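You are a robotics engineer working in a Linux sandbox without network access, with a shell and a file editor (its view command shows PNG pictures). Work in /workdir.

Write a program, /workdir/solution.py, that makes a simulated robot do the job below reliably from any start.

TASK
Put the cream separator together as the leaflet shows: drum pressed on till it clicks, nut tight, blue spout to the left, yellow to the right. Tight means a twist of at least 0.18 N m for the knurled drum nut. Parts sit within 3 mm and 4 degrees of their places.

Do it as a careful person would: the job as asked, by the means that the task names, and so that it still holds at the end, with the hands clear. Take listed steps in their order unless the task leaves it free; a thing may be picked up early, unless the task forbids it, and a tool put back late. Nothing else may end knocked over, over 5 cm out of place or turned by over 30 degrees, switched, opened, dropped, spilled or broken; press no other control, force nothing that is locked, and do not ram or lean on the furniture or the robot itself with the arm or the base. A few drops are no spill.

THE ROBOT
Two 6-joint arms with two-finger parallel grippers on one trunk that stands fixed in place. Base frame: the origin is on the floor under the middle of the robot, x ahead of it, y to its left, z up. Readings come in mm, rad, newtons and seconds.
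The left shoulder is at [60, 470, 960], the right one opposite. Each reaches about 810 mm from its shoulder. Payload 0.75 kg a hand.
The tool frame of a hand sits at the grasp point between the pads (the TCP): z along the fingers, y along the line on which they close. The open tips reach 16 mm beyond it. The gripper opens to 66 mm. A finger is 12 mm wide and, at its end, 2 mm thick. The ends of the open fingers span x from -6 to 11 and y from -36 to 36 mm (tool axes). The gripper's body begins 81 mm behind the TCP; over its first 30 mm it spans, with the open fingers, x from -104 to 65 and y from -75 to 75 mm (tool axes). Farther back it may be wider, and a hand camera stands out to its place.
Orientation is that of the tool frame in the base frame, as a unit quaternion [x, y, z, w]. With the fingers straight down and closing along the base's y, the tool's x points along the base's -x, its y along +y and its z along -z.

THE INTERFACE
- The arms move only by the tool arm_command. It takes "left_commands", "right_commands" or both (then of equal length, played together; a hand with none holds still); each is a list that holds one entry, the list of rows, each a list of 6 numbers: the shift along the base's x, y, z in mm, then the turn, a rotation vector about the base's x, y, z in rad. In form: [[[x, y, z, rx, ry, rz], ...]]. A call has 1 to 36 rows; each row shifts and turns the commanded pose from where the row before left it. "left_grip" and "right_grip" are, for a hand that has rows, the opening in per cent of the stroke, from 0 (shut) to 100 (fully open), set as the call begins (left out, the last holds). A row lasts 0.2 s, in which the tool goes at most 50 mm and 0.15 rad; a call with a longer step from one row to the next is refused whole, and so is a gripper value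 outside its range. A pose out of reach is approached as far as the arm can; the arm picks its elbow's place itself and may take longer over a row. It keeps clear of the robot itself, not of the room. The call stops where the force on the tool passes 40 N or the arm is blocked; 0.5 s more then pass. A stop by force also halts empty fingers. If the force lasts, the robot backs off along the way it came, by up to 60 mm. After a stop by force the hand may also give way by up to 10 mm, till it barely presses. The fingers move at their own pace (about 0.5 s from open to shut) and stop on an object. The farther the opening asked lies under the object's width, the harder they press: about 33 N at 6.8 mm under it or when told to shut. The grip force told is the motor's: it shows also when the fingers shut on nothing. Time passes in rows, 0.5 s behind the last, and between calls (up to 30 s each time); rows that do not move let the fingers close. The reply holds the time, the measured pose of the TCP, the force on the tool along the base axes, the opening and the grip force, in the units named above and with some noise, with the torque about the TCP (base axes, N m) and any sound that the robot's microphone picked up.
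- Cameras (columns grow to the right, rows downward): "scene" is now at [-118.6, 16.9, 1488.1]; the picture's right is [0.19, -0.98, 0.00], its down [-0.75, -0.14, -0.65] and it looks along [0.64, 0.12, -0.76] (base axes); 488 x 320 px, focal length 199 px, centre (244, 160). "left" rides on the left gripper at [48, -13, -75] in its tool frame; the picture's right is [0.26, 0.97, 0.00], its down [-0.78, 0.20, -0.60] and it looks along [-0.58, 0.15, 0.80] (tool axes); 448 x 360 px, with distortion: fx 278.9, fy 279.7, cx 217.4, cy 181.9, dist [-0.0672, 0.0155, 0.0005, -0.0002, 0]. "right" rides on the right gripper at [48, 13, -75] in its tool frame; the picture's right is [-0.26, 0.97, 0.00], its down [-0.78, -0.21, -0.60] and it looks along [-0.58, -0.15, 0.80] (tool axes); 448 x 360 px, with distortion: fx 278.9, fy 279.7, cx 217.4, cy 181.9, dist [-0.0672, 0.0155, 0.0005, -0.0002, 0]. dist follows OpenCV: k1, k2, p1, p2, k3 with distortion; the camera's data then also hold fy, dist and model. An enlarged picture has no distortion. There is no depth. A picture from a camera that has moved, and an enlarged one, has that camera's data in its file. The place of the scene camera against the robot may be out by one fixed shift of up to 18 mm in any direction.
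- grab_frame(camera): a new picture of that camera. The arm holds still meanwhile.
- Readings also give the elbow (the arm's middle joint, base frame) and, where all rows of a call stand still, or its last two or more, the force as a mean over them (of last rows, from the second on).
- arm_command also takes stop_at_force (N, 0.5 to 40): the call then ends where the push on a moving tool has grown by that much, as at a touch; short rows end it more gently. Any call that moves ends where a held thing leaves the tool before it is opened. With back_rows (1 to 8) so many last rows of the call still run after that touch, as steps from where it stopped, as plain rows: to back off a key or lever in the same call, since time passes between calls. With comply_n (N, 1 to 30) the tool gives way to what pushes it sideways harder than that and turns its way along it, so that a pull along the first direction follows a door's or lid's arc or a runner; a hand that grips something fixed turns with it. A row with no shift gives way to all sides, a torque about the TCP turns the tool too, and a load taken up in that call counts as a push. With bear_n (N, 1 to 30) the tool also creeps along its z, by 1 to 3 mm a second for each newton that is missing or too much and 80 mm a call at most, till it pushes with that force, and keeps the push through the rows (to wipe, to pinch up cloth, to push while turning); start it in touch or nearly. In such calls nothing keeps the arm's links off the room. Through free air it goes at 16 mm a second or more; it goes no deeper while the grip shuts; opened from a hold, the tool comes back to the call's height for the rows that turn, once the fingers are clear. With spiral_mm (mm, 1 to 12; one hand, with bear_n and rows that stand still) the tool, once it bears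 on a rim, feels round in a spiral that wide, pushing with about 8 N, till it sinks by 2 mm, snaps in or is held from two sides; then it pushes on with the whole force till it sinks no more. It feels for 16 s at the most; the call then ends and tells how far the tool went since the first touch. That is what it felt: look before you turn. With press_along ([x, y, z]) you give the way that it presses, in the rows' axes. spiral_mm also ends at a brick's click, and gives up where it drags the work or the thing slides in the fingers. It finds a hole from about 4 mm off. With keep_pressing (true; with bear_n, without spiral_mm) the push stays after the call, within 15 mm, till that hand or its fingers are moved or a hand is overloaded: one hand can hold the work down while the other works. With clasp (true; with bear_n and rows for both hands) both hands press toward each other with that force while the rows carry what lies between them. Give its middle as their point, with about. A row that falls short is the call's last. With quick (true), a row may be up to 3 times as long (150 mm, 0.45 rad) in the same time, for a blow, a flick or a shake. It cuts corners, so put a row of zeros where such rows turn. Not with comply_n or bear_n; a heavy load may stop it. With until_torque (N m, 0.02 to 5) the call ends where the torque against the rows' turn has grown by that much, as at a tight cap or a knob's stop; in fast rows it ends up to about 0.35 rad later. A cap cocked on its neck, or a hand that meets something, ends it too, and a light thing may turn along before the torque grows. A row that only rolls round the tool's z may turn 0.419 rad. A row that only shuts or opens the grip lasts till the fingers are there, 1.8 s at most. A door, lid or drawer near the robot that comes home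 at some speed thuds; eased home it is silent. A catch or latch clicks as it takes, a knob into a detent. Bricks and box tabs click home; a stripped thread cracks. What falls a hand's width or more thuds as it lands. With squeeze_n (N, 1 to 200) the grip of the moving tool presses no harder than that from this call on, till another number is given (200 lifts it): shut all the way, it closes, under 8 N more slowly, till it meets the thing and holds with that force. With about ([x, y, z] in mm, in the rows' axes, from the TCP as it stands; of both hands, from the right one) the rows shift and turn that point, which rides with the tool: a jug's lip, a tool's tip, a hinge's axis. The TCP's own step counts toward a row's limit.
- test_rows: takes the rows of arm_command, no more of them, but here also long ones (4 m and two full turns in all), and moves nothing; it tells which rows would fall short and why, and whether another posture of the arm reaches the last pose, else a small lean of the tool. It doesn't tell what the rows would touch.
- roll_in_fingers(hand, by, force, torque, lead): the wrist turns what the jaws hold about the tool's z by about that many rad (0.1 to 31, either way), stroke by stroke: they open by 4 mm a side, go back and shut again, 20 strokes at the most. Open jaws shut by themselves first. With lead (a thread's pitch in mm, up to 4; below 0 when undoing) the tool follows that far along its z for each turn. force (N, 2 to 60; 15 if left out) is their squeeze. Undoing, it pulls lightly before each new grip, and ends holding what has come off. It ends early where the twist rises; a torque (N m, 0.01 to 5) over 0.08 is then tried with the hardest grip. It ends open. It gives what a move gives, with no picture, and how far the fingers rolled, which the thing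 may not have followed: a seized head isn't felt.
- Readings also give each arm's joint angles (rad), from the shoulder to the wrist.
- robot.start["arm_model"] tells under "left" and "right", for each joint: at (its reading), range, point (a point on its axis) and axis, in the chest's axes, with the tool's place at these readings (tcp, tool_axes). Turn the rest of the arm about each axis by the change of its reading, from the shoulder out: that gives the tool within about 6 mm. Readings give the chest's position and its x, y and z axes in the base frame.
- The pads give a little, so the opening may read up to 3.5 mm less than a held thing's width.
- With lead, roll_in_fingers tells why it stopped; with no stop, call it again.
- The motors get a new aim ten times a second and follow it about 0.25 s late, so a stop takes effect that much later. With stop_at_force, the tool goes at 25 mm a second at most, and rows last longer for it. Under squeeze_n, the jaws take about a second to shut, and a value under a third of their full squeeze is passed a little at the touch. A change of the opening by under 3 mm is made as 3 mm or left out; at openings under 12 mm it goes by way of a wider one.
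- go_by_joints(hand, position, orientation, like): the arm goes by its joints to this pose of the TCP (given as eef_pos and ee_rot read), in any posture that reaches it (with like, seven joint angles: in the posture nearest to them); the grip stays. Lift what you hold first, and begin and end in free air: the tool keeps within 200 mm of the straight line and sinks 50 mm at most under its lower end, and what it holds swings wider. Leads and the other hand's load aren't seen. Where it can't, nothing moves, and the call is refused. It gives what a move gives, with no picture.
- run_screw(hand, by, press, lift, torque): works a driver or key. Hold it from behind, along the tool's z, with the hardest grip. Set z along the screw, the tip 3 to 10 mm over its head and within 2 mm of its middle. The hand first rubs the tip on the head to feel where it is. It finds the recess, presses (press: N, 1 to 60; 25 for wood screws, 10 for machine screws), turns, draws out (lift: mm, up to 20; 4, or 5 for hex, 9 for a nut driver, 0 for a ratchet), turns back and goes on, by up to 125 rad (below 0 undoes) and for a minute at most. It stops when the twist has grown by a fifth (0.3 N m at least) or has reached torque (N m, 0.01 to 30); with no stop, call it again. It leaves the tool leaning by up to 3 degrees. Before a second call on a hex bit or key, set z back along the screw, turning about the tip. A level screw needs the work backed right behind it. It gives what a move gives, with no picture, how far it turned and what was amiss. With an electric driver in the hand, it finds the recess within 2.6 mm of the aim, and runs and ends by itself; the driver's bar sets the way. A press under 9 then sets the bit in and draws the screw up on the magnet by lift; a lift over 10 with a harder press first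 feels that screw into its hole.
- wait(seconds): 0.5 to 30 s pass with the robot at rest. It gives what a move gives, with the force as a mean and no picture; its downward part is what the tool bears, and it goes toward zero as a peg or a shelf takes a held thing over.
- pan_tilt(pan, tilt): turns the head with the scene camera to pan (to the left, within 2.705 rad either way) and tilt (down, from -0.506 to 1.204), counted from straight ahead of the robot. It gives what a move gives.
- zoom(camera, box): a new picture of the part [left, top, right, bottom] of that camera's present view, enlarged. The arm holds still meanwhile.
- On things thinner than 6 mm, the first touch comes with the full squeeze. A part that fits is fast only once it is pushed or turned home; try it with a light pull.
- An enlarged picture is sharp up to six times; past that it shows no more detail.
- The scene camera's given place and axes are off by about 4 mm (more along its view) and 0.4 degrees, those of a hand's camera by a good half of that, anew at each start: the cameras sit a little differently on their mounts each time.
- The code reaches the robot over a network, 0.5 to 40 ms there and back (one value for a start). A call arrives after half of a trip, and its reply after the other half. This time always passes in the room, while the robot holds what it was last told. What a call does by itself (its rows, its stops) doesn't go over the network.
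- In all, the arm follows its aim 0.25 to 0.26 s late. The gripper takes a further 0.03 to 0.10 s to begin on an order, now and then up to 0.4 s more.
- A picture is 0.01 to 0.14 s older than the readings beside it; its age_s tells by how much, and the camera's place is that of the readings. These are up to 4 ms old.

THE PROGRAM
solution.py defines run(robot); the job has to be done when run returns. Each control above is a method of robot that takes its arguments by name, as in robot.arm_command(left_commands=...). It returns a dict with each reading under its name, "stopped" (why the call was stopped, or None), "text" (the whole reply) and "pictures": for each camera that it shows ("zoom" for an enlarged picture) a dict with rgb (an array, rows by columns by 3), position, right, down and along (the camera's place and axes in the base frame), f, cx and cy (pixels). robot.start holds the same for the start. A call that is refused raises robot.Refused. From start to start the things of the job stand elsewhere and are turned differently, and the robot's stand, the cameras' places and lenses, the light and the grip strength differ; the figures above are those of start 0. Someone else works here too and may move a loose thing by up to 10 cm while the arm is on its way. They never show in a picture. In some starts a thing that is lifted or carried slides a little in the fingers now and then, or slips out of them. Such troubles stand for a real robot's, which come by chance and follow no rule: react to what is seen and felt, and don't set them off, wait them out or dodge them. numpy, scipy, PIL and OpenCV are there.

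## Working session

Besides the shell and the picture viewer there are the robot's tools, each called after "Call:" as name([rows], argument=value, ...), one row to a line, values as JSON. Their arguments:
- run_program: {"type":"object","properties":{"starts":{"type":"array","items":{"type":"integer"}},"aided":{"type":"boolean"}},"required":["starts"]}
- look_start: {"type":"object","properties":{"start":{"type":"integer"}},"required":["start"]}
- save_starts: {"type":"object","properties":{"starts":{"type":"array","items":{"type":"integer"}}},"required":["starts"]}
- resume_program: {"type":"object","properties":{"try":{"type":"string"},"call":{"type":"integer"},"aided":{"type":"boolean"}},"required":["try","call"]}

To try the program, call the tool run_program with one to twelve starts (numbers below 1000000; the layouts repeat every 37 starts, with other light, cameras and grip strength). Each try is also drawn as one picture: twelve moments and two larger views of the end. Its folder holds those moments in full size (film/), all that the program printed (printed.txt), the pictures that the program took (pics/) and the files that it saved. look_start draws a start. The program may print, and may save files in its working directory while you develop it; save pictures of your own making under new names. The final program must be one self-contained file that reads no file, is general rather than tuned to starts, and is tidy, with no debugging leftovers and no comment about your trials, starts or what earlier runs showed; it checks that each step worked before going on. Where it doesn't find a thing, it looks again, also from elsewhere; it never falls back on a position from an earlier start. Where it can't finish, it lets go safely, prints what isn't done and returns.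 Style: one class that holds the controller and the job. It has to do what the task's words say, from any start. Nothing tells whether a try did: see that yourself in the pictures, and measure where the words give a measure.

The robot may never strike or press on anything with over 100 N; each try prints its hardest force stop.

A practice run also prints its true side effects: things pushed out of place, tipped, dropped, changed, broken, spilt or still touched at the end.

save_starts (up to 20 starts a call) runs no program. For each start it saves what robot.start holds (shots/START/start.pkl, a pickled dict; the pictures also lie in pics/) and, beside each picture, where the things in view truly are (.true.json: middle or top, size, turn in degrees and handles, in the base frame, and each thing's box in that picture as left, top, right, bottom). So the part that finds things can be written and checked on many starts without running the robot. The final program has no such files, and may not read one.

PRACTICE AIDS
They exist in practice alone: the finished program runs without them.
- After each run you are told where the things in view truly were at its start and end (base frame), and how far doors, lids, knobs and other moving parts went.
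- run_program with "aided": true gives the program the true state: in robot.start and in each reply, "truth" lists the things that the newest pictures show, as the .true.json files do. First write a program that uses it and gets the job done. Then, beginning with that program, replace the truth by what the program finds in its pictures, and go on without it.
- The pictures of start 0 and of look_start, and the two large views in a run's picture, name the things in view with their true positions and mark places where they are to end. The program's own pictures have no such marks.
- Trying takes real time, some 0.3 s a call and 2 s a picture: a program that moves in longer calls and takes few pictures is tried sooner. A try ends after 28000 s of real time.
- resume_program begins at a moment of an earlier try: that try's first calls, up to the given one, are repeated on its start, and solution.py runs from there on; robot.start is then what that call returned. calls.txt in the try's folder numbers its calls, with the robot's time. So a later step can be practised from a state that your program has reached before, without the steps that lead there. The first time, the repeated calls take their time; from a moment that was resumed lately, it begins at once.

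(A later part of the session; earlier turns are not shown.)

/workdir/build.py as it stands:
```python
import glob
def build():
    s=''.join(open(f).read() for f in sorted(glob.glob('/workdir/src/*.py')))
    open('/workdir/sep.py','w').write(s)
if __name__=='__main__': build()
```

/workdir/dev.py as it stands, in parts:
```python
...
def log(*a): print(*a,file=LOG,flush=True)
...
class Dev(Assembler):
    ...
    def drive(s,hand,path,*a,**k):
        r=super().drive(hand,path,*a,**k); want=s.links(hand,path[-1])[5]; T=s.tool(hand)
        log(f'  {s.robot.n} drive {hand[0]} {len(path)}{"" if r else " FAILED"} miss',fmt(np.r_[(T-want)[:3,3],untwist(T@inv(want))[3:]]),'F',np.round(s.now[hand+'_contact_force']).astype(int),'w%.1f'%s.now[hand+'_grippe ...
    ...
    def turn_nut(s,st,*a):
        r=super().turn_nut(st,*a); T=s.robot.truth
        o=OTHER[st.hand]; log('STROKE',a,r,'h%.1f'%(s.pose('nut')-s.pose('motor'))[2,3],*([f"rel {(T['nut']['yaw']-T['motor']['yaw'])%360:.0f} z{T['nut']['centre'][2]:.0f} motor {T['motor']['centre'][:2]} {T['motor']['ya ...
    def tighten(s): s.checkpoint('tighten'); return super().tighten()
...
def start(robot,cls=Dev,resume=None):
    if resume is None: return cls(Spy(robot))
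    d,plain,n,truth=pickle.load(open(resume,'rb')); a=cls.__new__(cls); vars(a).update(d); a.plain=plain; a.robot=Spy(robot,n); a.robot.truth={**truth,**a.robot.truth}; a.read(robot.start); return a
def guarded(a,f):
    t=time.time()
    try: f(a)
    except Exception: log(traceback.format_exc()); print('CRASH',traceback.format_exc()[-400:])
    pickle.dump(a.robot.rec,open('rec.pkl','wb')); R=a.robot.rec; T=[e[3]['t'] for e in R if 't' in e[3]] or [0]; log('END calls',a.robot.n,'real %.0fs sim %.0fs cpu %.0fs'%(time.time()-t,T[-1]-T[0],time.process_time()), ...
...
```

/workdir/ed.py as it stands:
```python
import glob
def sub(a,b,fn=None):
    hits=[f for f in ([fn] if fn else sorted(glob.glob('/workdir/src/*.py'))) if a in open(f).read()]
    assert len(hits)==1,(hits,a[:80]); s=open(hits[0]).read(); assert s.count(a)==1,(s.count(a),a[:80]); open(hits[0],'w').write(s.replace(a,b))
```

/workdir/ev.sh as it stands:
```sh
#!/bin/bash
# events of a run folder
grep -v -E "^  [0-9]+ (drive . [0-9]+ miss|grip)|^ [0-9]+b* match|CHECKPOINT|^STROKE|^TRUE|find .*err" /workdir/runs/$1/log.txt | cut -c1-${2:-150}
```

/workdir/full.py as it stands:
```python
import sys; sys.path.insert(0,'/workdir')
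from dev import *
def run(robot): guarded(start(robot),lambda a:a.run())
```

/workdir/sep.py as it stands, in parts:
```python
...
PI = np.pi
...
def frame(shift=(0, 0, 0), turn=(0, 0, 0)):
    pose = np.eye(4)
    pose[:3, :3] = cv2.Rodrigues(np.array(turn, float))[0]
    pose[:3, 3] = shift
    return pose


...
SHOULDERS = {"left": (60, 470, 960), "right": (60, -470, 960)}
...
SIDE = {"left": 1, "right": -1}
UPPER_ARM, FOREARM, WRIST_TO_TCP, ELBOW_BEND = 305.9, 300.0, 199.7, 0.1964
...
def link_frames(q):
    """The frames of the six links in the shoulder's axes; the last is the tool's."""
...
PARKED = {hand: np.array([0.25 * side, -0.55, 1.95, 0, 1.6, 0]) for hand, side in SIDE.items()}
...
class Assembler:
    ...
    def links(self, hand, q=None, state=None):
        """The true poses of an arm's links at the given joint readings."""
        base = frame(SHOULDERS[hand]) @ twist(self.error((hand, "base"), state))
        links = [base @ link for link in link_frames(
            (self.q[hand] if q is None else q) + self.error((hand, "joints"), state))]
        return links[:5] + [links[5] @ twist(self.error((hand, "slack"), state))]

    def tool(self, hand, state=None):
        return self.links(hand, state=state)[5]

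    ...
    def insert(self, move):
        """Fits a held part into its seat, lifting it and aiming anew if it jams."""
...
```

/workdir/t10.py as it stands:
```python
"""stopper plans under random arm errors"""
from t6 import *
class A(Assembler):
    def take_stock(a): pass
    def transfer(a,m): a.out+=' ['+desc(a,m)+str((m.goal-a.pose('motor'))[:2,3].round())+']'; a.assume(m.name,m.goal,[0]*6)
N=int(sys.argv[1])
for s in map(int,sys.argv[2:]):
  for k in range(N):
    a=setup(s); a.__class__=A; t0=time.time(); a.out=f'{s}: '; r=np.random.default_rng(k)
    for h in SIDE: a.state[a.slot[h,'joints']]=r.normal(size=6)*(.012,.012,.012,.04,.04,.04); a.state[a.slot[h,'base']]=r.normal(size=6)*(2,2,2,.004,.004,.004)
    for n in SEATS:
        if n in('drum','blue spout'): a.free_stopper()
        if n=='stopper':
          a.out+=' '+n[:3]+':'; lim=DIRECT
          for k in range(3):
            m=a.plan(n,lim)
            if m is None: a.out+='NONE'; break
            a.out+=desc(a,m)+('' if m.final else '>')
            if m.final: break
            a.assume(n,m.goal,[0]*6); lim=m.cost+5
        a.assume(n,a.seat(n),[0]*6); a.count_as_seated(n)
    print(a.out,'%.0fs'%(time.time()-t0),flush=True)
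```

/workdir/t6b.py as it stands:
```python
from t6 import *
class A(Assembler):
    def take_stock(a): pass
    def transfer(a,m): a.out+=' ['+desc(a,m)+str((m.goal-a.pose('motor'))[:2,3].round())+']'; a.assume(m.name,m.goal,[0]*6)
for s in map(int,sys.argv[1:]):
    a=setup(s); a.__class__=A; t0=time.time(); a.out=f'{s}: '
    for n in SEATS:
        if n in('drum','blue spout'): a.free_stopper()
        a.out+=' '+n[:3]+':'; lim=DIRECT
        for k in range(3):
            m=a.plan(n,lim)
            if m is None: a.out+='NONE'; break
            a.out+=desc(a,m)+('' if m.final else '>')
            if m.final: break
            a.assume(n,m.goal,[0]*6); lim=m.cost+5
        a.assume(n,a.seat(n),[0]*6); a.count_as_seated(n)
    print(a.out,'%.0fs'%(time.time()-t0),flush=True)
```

View /workdir/runs/029_start5/film.png

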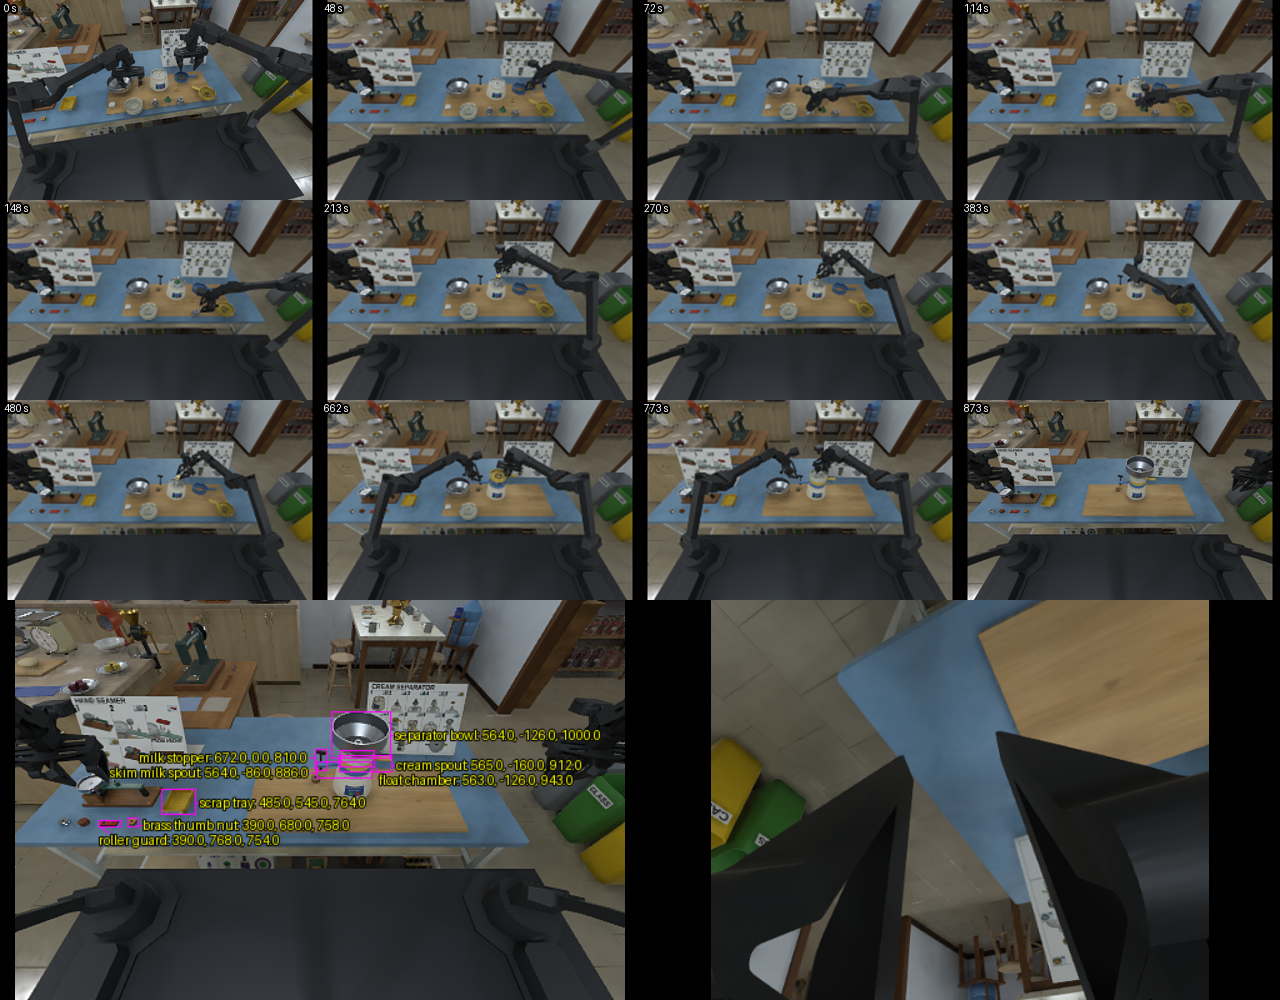

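```bash
cd /workdir; cat > solution.py <<'EOF'
import sys; sys.path.insert(0,'/workdir')
from dev import *
def job(a):
    h='left'
    for hand in SIDE: a.drive(hand,[PARKED[hand]])
    def pose(e,wp):
        # wrist level with the shoulder
        return np.array([-0.3, PI/2-ELBOW_BEND-0.12-(e-ELBOW_BEND)/2*0.99, e, 0.0, wp, 0.0])
    for wp in (0.5,0.25):
      a.drive(h,[pose(0.9,wp)])
      for e in (0.6,0.53,0.48,0.44,0.40,0.36,0.32,0.28,0.36,0.44,0.53):
        r=a.drive(h,[pose(e,wp)],12,learn=False); T=a.links(h,pose(e,wp))[5]
        log('EXT',e,r,'q',np.array(a.now['left_joint angles']),'miss',(a.tool(h)-T)[:3,3].round(1),'span %.1f'%norm(a.links(h)[3][:3,3]-SHOULDERS[h]),'z %.0f'%T[2,3])
    a.drive(h,[pose(0.9,0.5)])
    for wp in (0.3,0.2,0.12,0.05,-0.05,-0.15,0.1,0.3):
        q=pose(0.7,wp); r=a.drive(h,[q],12,learn=False); T=a.links(h,q)[5] if 0 else frame(SHOULDERS[h])@link_frames(q)[5]
        log('WP',wp,r,'q',np.array(a.now['left_joint angles']),'miss',(a.reading[h]-T)[:3,3].round(1))
def run(robot): guarded(start(robot),job)
EOF
```

```text
(no output)
```

Call:
run_program(starts=[5], aided=true)

```text
start 5: the program ran to its end; ended at 50 s after 35 calls; force stops 0; side effects: none; picture: runs/031_start5/film.png
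truly, at the start (base frame, mm): dividing cone middle [400.0, -162.0, 775.0], turned -90.0 degrees; drum cover middle [363.0, -247.0, 780.0], turned -135.0 degrees; skim milk spout middle [605.0, -365.0, 774.0], turned 0.0 degrees; cream spout middle [422.0, -440.0, 774.0], turned 133.0 degrees; float chamber middle [373.0, 84.0, 779.0], turned 149.0 degrees; milk float middle [421.0, 237.0, 769.0], turned 118.0 degrees; separator bowl middle [580.0, 173.0, 800.0], turned -90.0 degrees; milk stopper middle [672.0, 0.0, 810.0], turned -107.0 degrees; separator drum middle [378.0, -65.0, 792.0], turned 26.0 degrees; knurled drum nut middle [490.0, -250.0, 764.0], turned -90.0 degrees; separator motor middle [565.0, -125.0, 820.0], turned -90.0 degrees; dairy board middle [515.0, -125.0, 764.0], turned -90.0 degrees
truly, at the end (base frame, mm): dividing cone middle [400.0, -162.0, 775.0], turned -90.0 degrees; drum cover middle [363.0, -247.0, 780.0], turned -135.0 degrees; skim milk spout middle [605.0, -365.0, 774.0], turned 0.0 degrees; cream spout middle [422.0, -440.0, 774.0], turned 133.0 degrees; float chamber middle [373.0, 84.0, 779.0], turned 149.0 degrees; milk float middle [421.0, 237.0, 769.0], turned 118.0 degrees; separator bowl middle [580.0, 173.0, 800.0], turned -90.0 degrees; milk stopper middle [672.0, 0.0, 810.0], turned -107.0 degrees; separator drum middle [378.0, -65.0, 792.0], turned 26.0 degrees; knurled drum nut middle [490.0, -250.0, 764.0], turned -90.0 degrees
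```

```bash
cd /workdir; grep -E "EXT|WP|!" runs/031_start5/log.txt | cut -c1-200
```

```text
EXT 0.6 True q [ 0.3   1.06  0.    0.59 -0.01  0.51  0.01] miss [ 0.5  0.6 -0.4] span 594.0 z 921
EXT 0.53 True q [ 0.3   1.1   0.    0.51 -0.01  0.51  0.01] miss [1.1 0.4 0.7] span 598.4 z 927
EXT 0.48 True q [ 0.3   1.13  0.    0.45 -0.01  0.52  0.01] miss [1.1 0.5 0.7] span 600.8 z 932
EXT 0.44 True q [ 0.3   1.17  0.    0.35 -0.01  0.55  0.01] miss [ 2.7 -0.2  2.7] span 604.2 z 936
EXT 0.4 True q [ 0.3   1.16  0.    0.38 -0.01  0.52  0.  ] miss [ 0.1  0.9 -0.8] span 603.1 z 939
EXT 0.36 True q [ 0.3   1.18  0.    0.33 -0.01  0.52  0.  ] miss [0.7 1.1 2.7] span 604.2 z 943
EXT 0.32 True q [ 0.3   1.22  0.    0.27 -0.01  0.53  0.01] miss [ 0.5  0.7 -2.6] span 605.5 z 947
EXT 0.28 True q [ 0.3   1.21  0.    0.29 -0.01  0.5   0.01] miss [-0.2  1.2 -1. ] span 605.3 z 951
EXT 0.36 True q [ 0.3   1.17  0.    0.38 -0.01  0.49  0.01] miss [-0.6  1.3 -7. ] span 603.3 z 943
EXT 0.44 True q [ 0.3   1.14  0.    0.44 -0.01  0.5   0.  ] miss [-0.2  0.9 -6. ] span 601.5 z 936
EXT 0.53 True q [ 0.3   1.1   0.    0.52 -0.01  0.5   0.01] miss [ 0.9  0.6 -2.8] span 598.1 z 927
EXT 0.6 True q [ 0.3   1.05  0.    0.61 -0.    0.24  0.01] miss [-0.5  0.  -0.1] span 593.0 z 966
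EXT 0.53 True q [ 0.3   1.09  0.    0.53 -0.03  0.26  0.03] miss [0.1 1.5 0.9] span 597.5 z 973
EXT 0.48 True q [0.3  1.11 0.   0.48 0.   0.25 0.  ] miss [-0.6  0.   0.6] span 599.6 z 978
EXT 0.44 True q [ 0.3   1.14  0.    0.43 -0.01  0.26  0.02] miss [0.4 0.8 1. ] span 601.5 z 982
EXT 0.4 True q [ 0.3   1.15  0.    0.4  -0.01  0.25  0.02] miss [0.1 0.6 0.5] span 602.7 z 986
EXT 0.36 True q [ 0.3   1.17  0.    0.35 -0.01  0.25  0.01] miss [0.3 0.9 2.8] span 603.9 z 990
EXT 0.32 True q [ 0.3   1.2   0.    0.31 -0.02  0.26  0.01] miss [0.4 0.8 1.6] span 605.1 z 994
EXT 0.28 True q [ 0.3   1.23  0.    0.25 -0.02  0.26  0.01] miss [0.5 1.1 4.6] span 605.6 z 998
EXT 0.36 True q [ 0.3   1.17  0.    0.37 -0.    0.24  0.  ] miss [ 0.2  0.2 -1.9] span 603.8 z 990
EXT 0.44 True q [ 0.3   1.13  0.    0.46 -0.    0.24  0.  ] miss [-0.7  0.5 -4.5] span 600.4 z 982
EXT 0.53 True q [ 0.3   1.09  0.    0.53  0.    0.25 -0.  ] miss [-0.1  0.  -1.8] span 597.1 z 973
WP 0.3 True q [ 0.3   1.    0.    0.69 -0.01  0.3   0.  ] miss [0.3 0.6 1.8]
WP 0.2 True q [ 0.3   1.    0.    0.69 -0.01  0.21  0.  ] miss [0.  0.5 0.7]
WP 0.12 True q [ 0.3   1.    0.    0.69 -0.05  0.13  0.05] miss [0.4 1.5 0.1]
WP 0.05 True q [ 0.3   1.    0.    0.7  -0.12  0.07  0.12] miss [-0.3  0.8 -1.3]
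WP -0.05 True q [ 0.3   1.01  0.    0.68 -0.03 -0.04  0.02] miss [1.6 2.3 1.5]
   !33 arm_command None left hand out of reach, approached as far as the arm can: row 3 (row 3: the arm is stretched; short by 10.0 mm and 0.052 rad)
WP -0.15 False q [ 0.3   1.01  0.    0.69  0.01  0.02 -0.01] miss [ -0.6   1.7 -30.6]
WP 0.1 True q [ 0.3   0.99  0.    0.7  -0.06  0.1   0.06] miss [-0.   2.7  6.6]
WP 0.3 True q [ 0.3   0.99  0.    0.71 -0.03  0.29  0.03] miss [1.1 2.4 7.5]
```

```bash
cd /workdir; export OMP_NUM_THREADS=1; cat > /tmp/e6.py <<'EOF'
from ed import sub
sub('[-2.0, -1.5, 0.53, -2.6, 0.22, -2.7]','[-2.0, -1.5, 0.42, -2.6, 0.2, -2.7]')
sub('[2.0, 1.15, 2.8, 2.6, 2.1, 2.7]','[2.0, 1.2, 2.8, 2.6, 2.1, 2.7]')
sub('''    cost = ((np.maximum(0, 0.95 - q[..., 2]) / 0.3) ** 2 + (np.maximum(0, 0.6 - q[..., 4]) / 0.3) ** 2
            + 0.5 * q[..., 3] ** 2 + 0.15 * q[..., 5] ** 2)
''','''    stretch = (q[..., 1] - 1.1) / 0.05, (0.95 - q[..., 2]) / 0.3, (0.56 - q[..., 2]) / 0.06, (0.6 - q[..., 4]) / 0.3
    cost = (np.maximum(0, stretch) ** 2).sum(0) + 0.5 * q[..., 3] ** 2 + 0.15 * q[..., 5] ** 2
''')
EOF
PYTHONPATH=. python /tmp/e6.py; python build.py; (python t10.py 6 5 > /tmp/a.txt 2>&1; python t6b.py $(seq 0 14) >> /tmp/a.txt 2>&1 ) &  python t6b.py $(seq 15 36) > /tmp/b.txt; wait; cat /tmp/a.txt /tmp/b.txt | sed -e 's/  */ /g' | cut -c1-260
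```

```text
5: [L44/65c17[-90. 210.]] sto:R44/45c1 5s
5: [L44/60c18[-90. 210.]] sto:R44/45c1 4s
5: [L44/60c19[-90. 210.]] sto:R44/45c1 4s
5: [L44/65c18[-90. 210.]] sto:R44/45c1 4s
5: [L44/65c17[-90. 210.]] sto:R44/45c1 4s
5: [L44/60c18[-90. 210.]] sto:R44/45c1 5s
0: dru:L14/38c1 con:L22/38c1 cov:L35/38c1 nut:R29/45c2 blu:R3/0c9>L3/38c1 yel:R3/45c3 cha:L3/38c2 flo:L43/38c2 bow:L4/38c1 sto:L44/60c7 2s
1: [L9/30-75c15@57[-165. 270.]] dru:R14/15c0 con:R22/15c0 cov:R35/15c0 nut:R29/15c0 blu:R3/0c1 yel:R50/8c0 cha:R3/8c0 flo:L43/8c8>R43/15c0 bow:L4/15c8>R4/8c0 sto:R12/40c1 5s
2: dru:R14/30c1 con:R22/30c1 cov:L35/45c1 nut:R29/30c1 blu:R3/30c6 yel:R50/30c2 cha:R3/38c1 flo:L43/38c2 bow:L4/38c1 sto:R12/60c16s-48E 6s
3: dru:R14/23c0 con:R22/23c1 cov:R35/23c1 nut:R29/15c1 blu:R3/8c1 yel:R3/0c1 cha:R3/30c0 flo:L43/53c3 bow:L4/45c3 sto:L12/75c8E 1s
4: dru:R14/30c1 con:R22/30c1 cov:L35/38c1 nut:R29/30c1 blu:R3/30c6 yel:R50/30c2 cha:R3/38c1 flo:L43/38c2 bow:L4/38c2 sto:L44/60c5 1s
5: [L44/65c17[-90. 210.]] dru:R14/23c0 con:R22/23c1 cov:R35/23c1 nut:R29/23c1 blu:R3/15c3 yel:R3/15c2 cha:R3/23c0 flo:L43/0c8>R43/23c0 bow:L4/8c8>R4/23c0 sto:R44/45c1 5s
6: dru:R14/30c1 con:R22/30c1 cov:R35/30c1 nut:R29/30c1 blu:R3/0c9>R3/23c0 yel:R50/30c2 cha:R3/38c1 flo:L43/0c8>R43/30c0 bow:L4/8c9>R4/30c1 sto:L12/50c13>R44/55c3 6s
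7: [L12/45c12[-165. 300.]] dru:R14/23c0 con:R22/23c1 cov:R35/23c1 nut:R29/23c1 blu:R3/15c3 yel:R50/23c1 cha:R3/23c0 flo:L43/8c8>R43/23c0 bow:L4/0c8>R4/23c0 sto:R12/60c3 7s
8: [L12/25c11[-65. 180.]] dru:R14/30c1 con:R22/30c1 cov:L35/38c1 nut:R29/30c1 blu:R3/23c3 yel:R3/23c2 cha:R3/38c1 flo:L43/38c2 bow:L4/38c2 sto:R12/55c2 7s
9: dru:R14/30c1 con:R22/30c1 cov:L35/38c1 nut:R29/30c1 blu:R3/23c2 yel:R3/23c2 cha:R3/38c1 flo:L43/38c2 bow:L4/38c2 sto:L12/65c5 2s
10: dru:R14/30c1 con:R22/30c1 cov:L35/38c1 nut:R29/30c1 blu:R3/38c7 yel:R50/30c2 cha:R3/30c1 flo:L43/38c2 bow:L4/38c2 sto:R44/70c9 1s
11: dru:R14/30c1 con:R22/30c1 cov:L35/38c1 nut:R29/30c1 blu:R3/30c6 yel:R50/30c1 cha:R3/38c1 flo:L43/38c2 bow:L4/38c2 sto:L44/55c7 1s
12: dru:R14/30c1 con:L22/38c1 cov:L35/38c2 nut:R29/30c1 blu:R3/30c6 yel:R50/30c2 cha:R3/38c1 flo:L43/38c2 bow:L4/38c2 sto:L12/65c8s24 5s
13: [L12/35c11[-190. -90.]] dru:R14/30c1 con:R22/30c1 cov:R35/30c1 nut:R29/30c1 blu:R3/30c6 yel:R50/30c2 cha:R3/38c1 flo:L43/38c2 bow:L4/38c1 sto:R12/60c2 7s
14: [L44/55c17[-65. 210.]] dru:R14/23c1 con:R22/30c1 cov:L35/38c1 nut:R29/30c1 blu:R3/30c6 yel:R50/30c2 cha:R3/38c1 flo:L43/38c2 bow:L4/38c1 sto:R44/60c4 6s
15: [L12/45c13[-140. 90.]] dru:R14/30c1 con:R22/30c1 cov:L35/38c1 nut:R29/30c1 blu:R3/30c6 yel:R50/30c2 cha:R3/30c0 flo:L43/38c2 bow:L4/38c1 sto:R12/60c3 6s
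16: [R12/65c21s-24[ -90. -180.]] dru:L14/30c1 con:L22/30c0 cov:R35/52c7 nut:L29/45c2 blu:R3/8c9>L3/23c0 yel:R50/0c9>L50/30c1 cha:L3/23c1 flo:L43/30c1 bow:L4/30c1 sto:L12/65c3 6s
17: dru:L14/15c0 con:L22/23c0 cov:L35/23c0 nut:L29/30c1 blu:R3/0c8>L3/8c0 yel:L3/45c2 cha:L3/15c0 flo:L43/23c1 bow:L4/23c0 sto:L9/42c20LY@46>L44/28-65c3 12s
18: dru:R14/30c1 con:L22/38c1 cov:R35/30c1 nut:R29/30c1 blu:R3/30c6 yel:R50/30c2 cha:R3/38c1 flo:L43/38c2 bow:L4/38c1 sto:L12/65c4 2s
19: dru:L14/30c1 con:L22/30c1 cov:L35/30c1 nut:L29/30c0 blu:R3/45c5 yel:R50/0c9>L50/30c0 cha:L3/23c1 flo:L43/30c1 bow:L4/30c1 sto:L12/65c8s-16 2s
20: dru:R14/45c2 con:R22/45c3 cov:R35/52c3 nut:R29/45c2 blu:R3/15c10>R3/45c2 yel:R3/45c4 cha:R3/45c4 flo:L43/52c8 bow:L4/8c10>R4/45c3 sto:L12/30c15>R44/65c6 7s
21: dru:R14/30c1 con:R22/30c1 cov:L35/38c1 nut:R29/30c1 blu:R3/30c6 yel:R50/30c2 cha:R3/38c1 flo:L43/38c2 bow:L4/38c2 sto:L44/50c8 1s
22: [L12/60c21s32[-90. 240.]] dru:L14/23c1 con:L22/30c1 cov:L35/30c1 nut:L29/38c1 blu:R3/0c9>L3/23c0 yel:R50/38c3 cha:L3/23c1 flo:L43/30c2 bow:L4/30c1 sto:L12/60c3 5s
23: dru:R14/30c1 con:R22/30c1 cov:R35/30c1 nut:R29/30c1 blu:R3/30c6 yel:R3/23c2 cha:R3/38c1 flo:L43/38c2 bow:L4/38c1 sto:L44/60c5 1s
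24: dru:L14/23c1 con:L22/30c1 cov:L35/30c0 nut:R29/38c2 blu:R3/0c9>L3/23c0 yel:R3/30c3 cha:L3/23c1 flo:L43/30c2 bow:L4/30c1 sto:L12/60c4s8 2s
25: [R9/30c17LY@42[-115. -330.]] dru:R14/15c0 con:R22/15c0 cov:R35/15c0 nut:R29/15c0 blu:R3/0c1 yel:R50/8c0 cha:R3/8c0 flo:R43/38c1 bow:L4/0c8>R4/8c0 sto:R44/28-65c3 7s
26: dru:R14/30c1 con:R22/30c1 cov:R35/30c1 nut:R29/30c1 blu:R3/30c6 yel:R3/23c2 cha:R3/38c1 flo:L43/38c2 bow:L4/38c2 sto:L44/60c5 1s
27: dru:R14/30c1 con:R22/30c0 cov:L35/38c1 nut:R29/30c1 blu:R3/30c6 yel:R50/30c2 cha:L3/38c2 flo:L43/38c2 bow:L4/38c2 sto:L12/65c5s8 1s
28: dru:R14/30c1 con:R22/30c1 cov:R35/30c1 nut:R29/30c1 blu:R3/0c9>R3/23c0 yel:R50/30c2 cha:R3/30c0 flo:L43/0c8>R43/30c0 bow:L4/0c9>R4/30c1 sto:L44/70c12 8s
29: dru:R14/8c0 con:R22/15c0 cov:R35/15c0 nut:R29/8c0 blu:R3/0c1 yel:R3/0c1 cha:R3/15c0 flo:L43/38c2 bow:L4/38c2 sto:L44/65c6 1s
30: dru:R14/15c0 con:R22/15c0 cov:R35/15c0 nut:R29/15c0 blu:R3/0c1 yel:R50/8c0 cha:R3/8c0 flo:L43/0c8>R43/15c0 bow:L4/8c8>R4/8c0 sto:L44/55c15>R44/35c1 7s
31: dru:R14/30c1 con:R22/30c1 cov:L35/38c1 nut:R29/30c1 blu:R3/30c6 yel:R50/30c1 cha:R3/38c1 flo:L43/38c2 bow:L4/38c1 sto:R12/60c12s48 6s
32: dru:L14/23c1 con:L22/30c1 cov:L35/30c0 nut:L29/38c1 blu:R3/0c9>L3/23c0 yel:R50/38c2 cha:L3/23c1 flo:L43/30c2 bow:L4/30c1 sto:L44/55c3 2s
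33: dru:R14/30c1 con:R22/30c1 cov:R35/30c1 nut:R29/30c1 blu:R3/0c9>R3/23c0 yel:R50/30c2 cha:R3/38c1 flo:L43/0c8>R43/30c0 bow:L4/0c9>R4/30c1 sto:L44/70c13 7s
34: [L12/55c20s-18E[-90. 210.]] dru:R14/23c0 con:R22/23c1 cov:R35/23c1 nut:R29/23c1 blu:R3/8c1 yel:R3/0c1 cha:R3/30c0 flo:L43/45c3 bow:L4/45c3 sto:R12/50c1 6s
35: dru:R14/23c0 con:R22/23c1 cov:R35/23c1 nut:R29/23c1 blu:R3/8c1 yel:R3/8c1 cha:R3/23c0 flo:L43/52c3 bow:L4/45c3 sto:R12/70c12s-6E 6s
36: dru:R14/30c1 con:R22/30c1 cov:L35/38c1 nut:R29/30c1 blu:R3/30c6 yel:R50/30c2 cha:R3/38c1 flo:L43/38c2 bow:L4/38c2 sto:L12/65c5 1s
```

```bash
cd /workdir; cp full.py solution.py; sed -i "s/log('STROKE',a,r,/log('STROKE',a,r,/" dev.py
```

```text
(no output)
```

Call:
run_program(starts=[42,57,39,68], aided=true)

```text
start 42: the program ran to its end; ended at 1086 s after 869 calls; force stops 0; side effects: none; picture: runs/032_start42/film.png
truly, at the start (base frame, mm): dividing cone middle [400.0, -162.0, 775.0], turned -90.0 degrees; drum cover middle [363.0, -247.0, 780.0], turned -135.0 degrees; skim milk spout middle [605.0, -365.0, 774.0], turned 0.0 degrees; cream spout middle [422.0, -440.0, 774.0], turned 133.0 degrees; float chamber middle [373.0, 84.0, 779.0], turned 149.0 degrees; milk float middle [421.0, 237.0, 769.0], turned 118.0 degrees; separator bowl middle [580.0, 173.0, 800.0], turned -90.0 degrees; milk stopper middle [672.0, 0.0, 810.0], turned -107.0 degrees; separator drum middle [378.0, -65.0, 792.0], turned 26.0 degrees; knurled drum nut middle [490.0, -250.0, 764.0], turned -90.0 degrees; separator motor middle [565.0, -125.0, 820.0], turned -90.0 degrees; dairy board middle [515.0, -125.0, 764.0], turned -90.0 degrees
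truly, at the end (base frame, mm): skim milk spout middle [570.0, -85.0, 886.0], turned 172.0 degrees; cream spout middle [565.0, -159.0, 912.0], turned 1.0 degrees; float chamber middle [565.0, -126.0, 943.0], turned 129.0 degrees; separator bowl middle [565.0, -126.0, 1000.0], turned -90.0 degrees; milk stopper middle [672.0, 0.0, 810.0], turned -107.0 degrees; brass thumb nut middle [390.0, 680.0, 758.0], turned -90.0 degrees; scrap tray middle [485.0, 545.0, 764.0], turned -90.0 degrees; roller guard middle [390.0, 768.0, 754.0], turned -90.0 degrees
Not done: no hand can bring the stopper to its place. Still loose: stopper.

start 57: the program ran to its end; ended at 2019 s after 1740 calls; force stops 0; side effects: none; picture: runs/032_start57/film.png
truly, at the start (base frame, mm): dividing cone middle [388.0, -87.0, 773.0], turned -153.0 degrees; drum cover middle [457.0, -187.0, 780.0], turned 80.0 degrees; skim milk spout middle [655.0, -265.0, 774.0], turned 0.0 degrees; cream spout middle [424.0, -334.0, 774.0], turned 7.0 degrees; float chamber middle [470.0, 147.0, 779.0], turned -90.0 degrees; milk float middle [426.0, 321.0, 769.0], turned -22.0 degrees; separator bowl middle [630.0, 273.0, 800.0], turned -90.0 degrees; milk stopper middle [628.0, 158.0, 810.0], turned -179.0 degrees; separator drum middle [457.0, 36.0, 792.0], turned 20.0 degrees; knurled drum nut middle [560.0, -217.0, 764.0], turned -24.0 degrees; separator motor middle [615.0, -25.0, 820.0], turned -90.0 degrees; dairy board middle [565.0, -25.0, 764.0], turned -90.0 degrees
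truly, at the end (base frame, mm): skim milk spout middle [612.0, 11.0, 886.0], turned 180.0 degrees; cream spout middle [609.0, -62.0, 912.0], turned -1.0 degrees; float chamber middle [609.0, -30.0, 943.0], turned -80.0 degrees; milk float middle [611.0, -29.0, 949.0], turned -167.0 degrees; separator bowl middle [387.0, 15.0, 798.0], turned 151.0 degrees; milk stopper middle [393.0, 9.0, 827.0], turned 42.0 degrees
Not done: the stopper could not be seated. Still loose: stopper.

start 39: the program ran to its end; ended at 1180 s after 862 calls; force stops 0; side effects: none; picture: runs/032_start39/film.png
truly, at the start (base frame, mm): dividing cone middle [304.0, -49.0, 775.0], turned 101.0 degrees; drum cover middle [340.0, -185.0, 780.0], turned -123.0 degrees; skim milk spout middle [555.0, -265.0, 774.0], turned 0.0 degrees; cream spout middle [358.0, -332.0, 774.0], turned -67.0 degrees; float chamber middle [355.0, 171.0, 779.0], turned 45.0 degrees; milk float middle [365.0, 304.0, 769.0], turned -177.0 degrees; separator bowl middle [601.0, 286.0, 800.0], turned -44.0 degrees; milk stopper middle [628.0, -70.0, 810.0], turned -53.0 degrees; separator drum middle [350.0, 25.0, 792.0], turned -90.0 degrees; knurled drum nut middle [425.0, -150.0, 764.0], turned 119.0 degrees; separator motor middle [515.0, -25.0, 820.0], turned -90.0 degrees; dairy board middle [465.0, -25.0, 764.0], turned -90.0 degrees
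truly, at the end (base frame, mm): skim milk spout middle [514.0, 16.0, 886.0], turned 180.0 degrees; cream spout middle [514.0, -56.0, 912.0], turned 0.0 degrees; float chamber middle [515.0, -22.0, 943.0], turned 15.0 degrees; milk float middle [516.0, -24.0, 949.0], turned -88.0 degrees; separator bowl middle [658.0, -98.0, 797.0], turned -36.0 degrees; scrap tray middle [435.0, 645.0, 764.0], turned -90.0 degrees; brass thumb nut middle [340.0, 780.0, 758.0], turned -90.0 degrees
Not done: the stopper was not found. Still loose: stopper.

start 68: the program ran to its end; ended at 223 s after 199 calls; force stops 0; side effects: none; picture: runs/032_start68/film.png
truly, at the start (base frame, mm): dividing cone middle [302.0, -73.0, 775.0], turned 95.0 degrees; drum cover middle [306.0, -155.0, 780.0], turned 146.0 degrees; skim milk spout middle [555.0, -265.0, 774.0], turned 0.0 degrees; cream spout middle [373.0, -337.0, 774.0], turned -140.0 degrees; float chamber middle [385.0, 149.0, 779.0], turned 10.0 degrees; milk float middle [289.0, 313.0, 767.0], turned -79.0 degrees; separator bowl middle [601.0, 294.0, 800.0], turned -103.0 degrees; milk stopper middle [643.0, -84.0, 802.0], turned 25.0 degrees; separator drum middle [337.0, 32.0, 792.0], turned 167.0 degrees; knurled drum nut middle [452.0, -174.0, 764.0], turned -137.0 degrees; separator motor middle [515.0, -25.0, 820.0], turned -90.0 degrees; dairy board middle [465.0, -25.0, 764.0], turned -90.0 degrees
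truly, at the end (base frame, mm): dividing cone middle [515.0, -25.0, 897.0], turned 124.0 degrees; drum cover middle [515.0, -26.0, 898.0], turned 155.0 degrees; skim milk spout middle [555.0, -265.0, 774.0], turned 0.0 degrees; cream spout middle [373.0, -337.0, 774.0], turned -140.0 degrees; float chamber middle [385.0, 149.0, 779.0], turned 10.0 degrees; milk float middle [289.0, 313.0, 767.0], turned -79.0 degrees; separator bowl middle [601.0, 294.0, 800.0], turned -103.0 degrees; milk stopper middle [643.0, -84.0, 802.0], turned 25.0 degrees; separator drum middle [515.0, -25.0, 899.0], turned 166.0 degrees; knurled drum nut middle [452.0, -174.0, 764.0], turned -137.0 degrees; scrap tray middle [435.0, 645.0, 764.0], turned -90.0 degrees; brass thumb nut middle [340.0, 780.0, 758.0], turned -90.0 degrees
Not done: no hand can bring the nut to its place. Still loose: nut, blue spout, yellow spout, chamber, float, bowl, stopper.
```

```bash
cd /workdir; for s in 42 68 39; do echo == $s; ./ev.sh 032_start$s 150; done
```

```text
== 42
 10 find leaflet 5.3 3s (238.1 -300.3 -7.3 tilt 30.2 -1.2 yaw -1.5) 
PLAN stopper None
PLAN stopper None
PLAN drum right w14 tilt 23->23 final True cost 0.3 0.1s
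   !63 arm_command None heard: snap
 63 PRESS True
TRANSFER drum True [0.06 0.27 0.14 0.  ]
PLAN cone right w22 tilt 22->23 final True cost 0.6 0.1s
 82 APPROACH False
TRANSFER cone False 
 88 ASTRAY ['cone'] []
 95 ASTRAY ['cone'] []
PLAN cone right w22 tilt 22->23 final True cost 1.3 0.0s
   !105 arm_command stopped in row 3 (right hand): the held thing left the tool; the commanded pose is now the measured one stopped in row 3 (right ha
  105 drive r 2 FAILED miss [1.5 -1.0 -1.1|-0.4 -0.1 -0.3] F [-1 -1  1] w0.0 
 105 PICK False
 105 PUT_BACK None
TRANSFER cone False 
 113 ASTRAY ['cone'] []
 120 ASTRAY ['cone'] []
PLAN cone right w22 tilt 30->30 final True cost 0.9 0.0s
TRANSFER cone True [0.23 0.42 0.27 0.  ]
PLAN cover right w35 tilt 23->23 final True cost 0.9 0.1s
TRANSFER cover True [0.16 0.34 0.19 0.  ]
PLAN nut right w29 tilt 23->23 final True cost 0.6 0.1s
TRANSFER nut True [0.21 0.11 0.55 0.  ]
HEADING -0.3
PLAN stopper None
PLAN stopper None
PLAN blue spout right w3 tilt 30->30 final True cost 3.8 0.0s
  route right False 0.1s
 515 TRAVEL False
  route right False 0.1s
 515 TRAVEL False
 515 BRING False
 517 PUT_BACK None
TRANSFER blue spout False 
PLAN blue spout right w3 tilt 30->30 final True cost 3.8 0.0s
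   !539 arm_command stopped in row 5 (right hand): the held thing left the tool; the commanded pose is now the measured one stopped in row 5 (right ha
  539 drive r 13 FAILED miss [101.6 -132.0 -28.8|-7.7 0.3 -168.6] F [-7 -3 -1] w0.0 
 539 TRAVEL False
 539 BRING False
 539 PUT_BACK None
TRANSFER blue spout False 
 547 ASTRAY ['blue spout'] []
 554 ASTRAY ['blue spout'] []
PLAN blue spout right w3 tilt 30->30 final True cost 3.7 0.0s
  route right False 0.1s
 564 TRAVEL False
  route right False 0.1s
 564 TRAVEL False
 564 BRING False
 566 PUT_BACK None
TRANSFER blue spout False 
PLAN blue spout right w3 tilt 23->23 final True cost 4.8 0.0s
TRANSFER blue spout True [0.71 0.2  0.14 0.  ]
PLAN yellow spout right w3 tilt 15->15 final True cost 1.6 0.1s
TRANSFER yellow spout True [0.13 0.18 0.28 0.21]
PLAN chamber right w3 tilt 23->23 final True cost 0.3 0.1s
TRANSFER chamber True [0.89 0.19 0.28 0.  ]
PLAN float left w43 tilt 0->0 final False cost 8.4 0.2s
TRANSFER float True 
PLAN float right w43 tilt 22->23 final True cost 0.3 0.0s
TRANSFER float True [1.58 0.02 0.29 0.  ]
PLAN bowl left w4 tilt 8->8 final False cost 8.4 0.3s
TRANSFER bowl True 
PLAN bowl right w4 tilt 23->23 final True cost 0.4 0.0s
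TRANSFER bowl True [0.88 0.25 0.04 0.  ]
PLAN stopper None
END calls 869 real 1963s sim 1081s cpu 80s {'wait': (17, 14), 'arm_command': (476, 1732), 'pan_tilt': (1, 1), 'zoom': (314, 99), 'grab_frame': (61, 23
== 68
 10 find leaflet 6.0 3s (159.5 -302.6 -6.9 tilt 30.2 -3.4 yaw -7.2) 
 10 find nut 0.0 1s  
 30 ASTRAY ['nut'] []
 36 ASTRAY ['nut'] []
 36 find nut 0.0 0s  
 38 find nut 0.0 0s  
PLAN stopper right w12 tilt 60->60 final True cost 12.0 2.5s
PLAN drum right w14 tilt 30->30 final True cost 0.6 0.1s
   !84 arm_command None heard: snap
 84 PRESS True
TRANSFER drum True [0.29 0.58 0.12 0.  ]
PLAN cone right w22 tilt 30->30 final True cost 1.2 0.1s
TRANSFER cone True [0.42 0.59 0.34 0.  ]
PLAN cover left w35 tilt 38->38 final True cost 1.0 0.1s
TRANSFER cover True [0.76 0.41 0.28 0.  ]
PLAN nut None
END calls 199 real 264s sim 219s cpu 37s {'arm_command': (87, 172), 'zoom': (95, 28), 'wait': (3, 2), 'pan_tilt': (1, 1), 'grab_frame': (13, 6)}
== 39
 10 find leaflet 6.5 3s (195.8 -254.9 -7.0 tilt 30.1 -3.1 yaw -6.6) 
PLAN stopper right w12 tilt 65->65 final True cost 18.8 2.6s
PLAN stopper right w44 tilt 45->45 final False cost 15.2 2.1s
PLAN drum right w14 tilt 30->30 final True cost 0.6 0.1s
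   !70 arm_command None heard: snap
 70 PRESS True
TRANSFER drum True [0.22 0.29 0.29 0.  ]
PLAN cone right w22 tilt 30->30 final True cost 1.1 0.1s
TRANSFER cone True [0.41 0.58 0.47 0.  ]
PLAN cover left w35 tilt 45->45 final True cost 1.3 0.1s
 164 LOWER False
TRANSFER cover True [0.25 0.39 0.42 0.  ]
PLAN nut right w29 tilt 30->30 final True cost 1.1 0.1s
TRANSFER nut True [0.27 0.23 0.47 0.  ]
HEADING 0.0
PLAN stopper right w12 tilt 65->65 final True cost 18.6 2.0s
PLAN stopper right w44 tilt 45->45 final False cost 15.2 1.8s
PLAN blue spout right w3 tilt 0->0 final False cost 8.8 0.5s
TRANSFER blue spout True 
PLAN blue spout right w3 tilt 23->23 final True cost 0.4 0.1s
TRANSFER blue spout True [1.12 0.16 0.05 0.13]
PLAN yellow spout right w50 tilt 30->30 final True cost 1.6 0.1s
TRANSFER yellow spout True [0.26 0.05 0.24 0.23]
PLAN chamber right w3 tilt 38->38 final True cost 0.9 0.0s
TRANSFER chamber True [0.52 0.07 0.14 0.  ]
PLAN float left w43 tilt 37->38 final True cost 1.9 0.0s
TRANSFER float True [1.96 0.66 0.33 0.  ]
PLAN bowl left w4 tilt 38->38 final True cost 1.3 0.1s
TRANSFER bowl True [0.75 0.55 0.06 0.  ]
PLAN stopper right w12 tilt 65->65 final True cost 19.0 1.6s
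 744 APPROACH False
TRANSFER stopper False [120.89 214.48   0.38   0.  ]
PLAN stopper right w12 tilt 65->65 final True cost 17.4 1.9s
 785 LOWER False
 800 LOWER False
 815 LOWER False
 816 INSERT False
  route right True 2.1s
 819 PUT_BACK None
TRANSFER stopper False 
 829 ASTRAY ['stopper'] []
 837 ASTRAY ['stopper'] []
 837 find stopper 0.0 8s  
 839 find stopper 0.0 5s  
 843 find stopper 0.0 5s  
 846 find stopper 0.0 7s  
 849 find stopper 0.0 6s  
 852 find stopper 0.0 5s  
 855 find stopper 0.0 5s  
 858 find stopper 0.0 5s  
 861 find stopper 0.0 5s  
 862 SEARCH_FOR False
END calls 862 real 2307s sim 1176s cpu 130s {'pan_tilt': (1, 1), 'zoom': (292, 98), 'arm_command': (489, 2027), 'grab_frame': (67, 26), 'wait': (13, 1
```

```bash
cd /workdir; ./ev.sh 032_start57 130 | head -90; for s in 42 57 39; do grep -E "^STROKE" runs/032_start$s/log.txt | (head -1; tail -7) | cut -c1-130; done
```

```text
 10 find leaflet 5.7 3s (232.5 -247.1 -6.9 tilt 29.6 -6.3 yaw -12.7) 
 10 find nut 0.0 1s  
 30 ASTRAY ['nut'] []
 36 ASTRAY ['nut'] []
 36 find nut 0.0 0s  
 38 find nut 0.0 0s  
PLAN stopper left w12 tilt 35->35 final False cost 15.4 3.0s
PLAN drum right w14 tilt 45->45 final True cost 2.2 0.1s
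   !78 arm_command None heard: snap
 78 PRESS True
TRANSFER drum True [0.06 0.29 0.21 0.  ]
PLAN cone right w22 tilt 40->52 final True cost 2.5 0.1s
TRANSFER cone True [0.27 0.47 0.36 0.  ]
PLAN cover right w35 tilt 52->52 final True cost 2.5 0.1s
TRANSFER cover True [0.47 0.5  0.23 0.  ]
PLAN nut right w29 tilt 53->52 final True cost 2.4 0.1s
TRANSFER nut True [0.17 0.34 0.2  0.  ]
HEADING -1.3
PLAN stopper left w12 tilt 35->35 final False cost 15.1 2.0s
PLAN blue spout right w3 tilt 15->15 final False cost 10.4 0.6s
TRANSFER blue spout True 
PLAN blue spout right w3 tilt 45->45 final True cost 1.9 0.0s
TRANSFER blue spout True [0.35 0.01 0.51 0.07]
PLAN yellow spout right w3 tilt 45->45 final True cost 4.1 0.1s
TRANSFER yellow spout True [0.45 0.12 0.21 0.15]
PLAN chamber left w3 tilt 0->0 final False cost 9.8 0.3s
TRANSFER chamber True 
PLAN chamber right w3 tilt 45->45 final True cost 1.7 0.0s
TRANSFER chamber True [0.51 0.21 0.09 0.  ]
PLAN float left w43 tilt 53->52 final True cost 3.8 0.1s
TRANSFER float True [2.06 0.2  0.15 0.  ]
PLAN bowl left w4 tilt 0->0 final False cost 10.5 0.5s
TRANSFER bowl True 
PLAN bowl right w4 tilt 45->45 final True cost 2.5 0.1s
TRANSFER bowl True [0.66 0.01 0.08 0.  ]
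PLAN stopper left w12 tilt 30->30 final False cost 14.9 1.7s
TRANSFER stopper True 
PLAN stopper right w44 tilt 70->70 final True cost 5.9 0.3s
 1149 LOWER False
 1166 LOWER False
 1181 LOWER False
 1182 INSERT False
 1184 PUT_BACK None
TRANSFER stopper False 
PLAN stopper right w44 tilt 63->65 final True cost 6.1 0.3s
 1230 LOWER False
 1245 LOWER False
 1258 LOWER False
 1259 INSERT False
 1261 PUT_BACK None
TRANSFER stopper False 
PLAN stopper right w44 tilt 62->65 final True cost 7.2 0.3s
 1302 LOWER False
 1310 ALIGN False
 1310 INSERT False
 1312 PUT_BACK None
TRANSFER stopper False 
PLAN stopper right w44 tilt 55->60 final True cost 9.2 0.3s
 1357 LOWER False
 1373 LOWER False
 1396 LOWER False
 1397 INSERT False
 1399 PUT_BACK None
TRANSFER stopper False 
 1409 ASTRAY ['motor'] [('mot', np.float64(0.2), 99)]
 1417 ASTRAY ['motor'] [('mot', np.float64(0.19), 125)]
PLAN stopper right w44 tilt 57->65 final True cost 7.7 0.4s
 1449 LOWER False
 1462 LOWER False
 1474 LOWER False
 1475 INSERT False
 1477 PUT_BACK None
TRANSFER stopper False 
PLAN stopper right w44 tilt 55->65 final True cost 8.5 0.3s
 1523 LOWER False
 1541 LOWER False
 1552 LOWER False
 1553 INSERT False
 1555 PUT_BACK None
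TRANSFER stopper False 
 1565 ASTRAY ['motor'] [('mot', np.float64(0.16), 67)]
 1573 ASTRAY ['motor'] [('mot', np.float64(0.26), 119)]
PLAN stopper right w44 tilt 46->60 final True cost 9.9 0.4s
 1611 LOWER False
 1624 LOWER False
 1640 LOWER False
 1641 INSERT False
 1643 PUT_BACK None
TRANSFER stopper False 
 1653 ASTRAY ['motor'] [('mot', np.float64(0.06), 39)]
STROKE (0, 16, 8) 0.04 h172.8 rel 250 z936 motor [565.0, -125.0] -90 helper [ 3 -3 19] [-20.1  36.3 131.5]
STROKE (0, 10, 8) 0.05 h173.2 rel 104 z936 motor [615.0, -26.0] -90 helper [-5  5 19] [-12.6  39.3 131.1]
STROKE (0, 10, 8) 0.09 h162.9 rel 146 z926 motor [612.0, -28.0] -91 helper [ 0  0 18] [-12.4  37.4 130.4]
STROKE (2, 8, 200) 0.14 h162.8 rel 146 z926 motor [612.0, -28.0] -91 helper [ 2 -1 17] [-12.5  37.5 130.4]
STROKE (0, 10, 8) 0.06 h162.6 rel 146 z926 motor [612.0, -28.0] -91 helper [ 0  0 19] [-12.5  37.6 130.5]
STROKE (2, 8, 200) 0.15 h162.9 rel 146 z926 motor [612.0, -28.0] -91 helper [ 1  0 18] [-12.5  37.5 130.4]
STROKE (0, 10, 8) 0.1 h162.7 rel 146 z926 motor [612.0, -28.0] -91 helper [-3  3 21] [-14.   38.3 131.1]
STROKE (2, 8, 200) 0.47 h162.8 rel 146 z926 motor [612.0, -28.0] -91 helper [-2  3 20] [-14.1  38.5 131. ]
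STROKE (2, 8, 200) 0.34 h162.8 rel 146 z926 motor [612.0, -28.0] -91 helper [-3  4 21] [-14.1  38.4 130.7]
STROKE (0, 15, 8) 0.1 h172.8 rel 105 z936 motor [515.0, -25.0] -90 helper [ 1  2 20] [  4.3  40.6 130.7]
```

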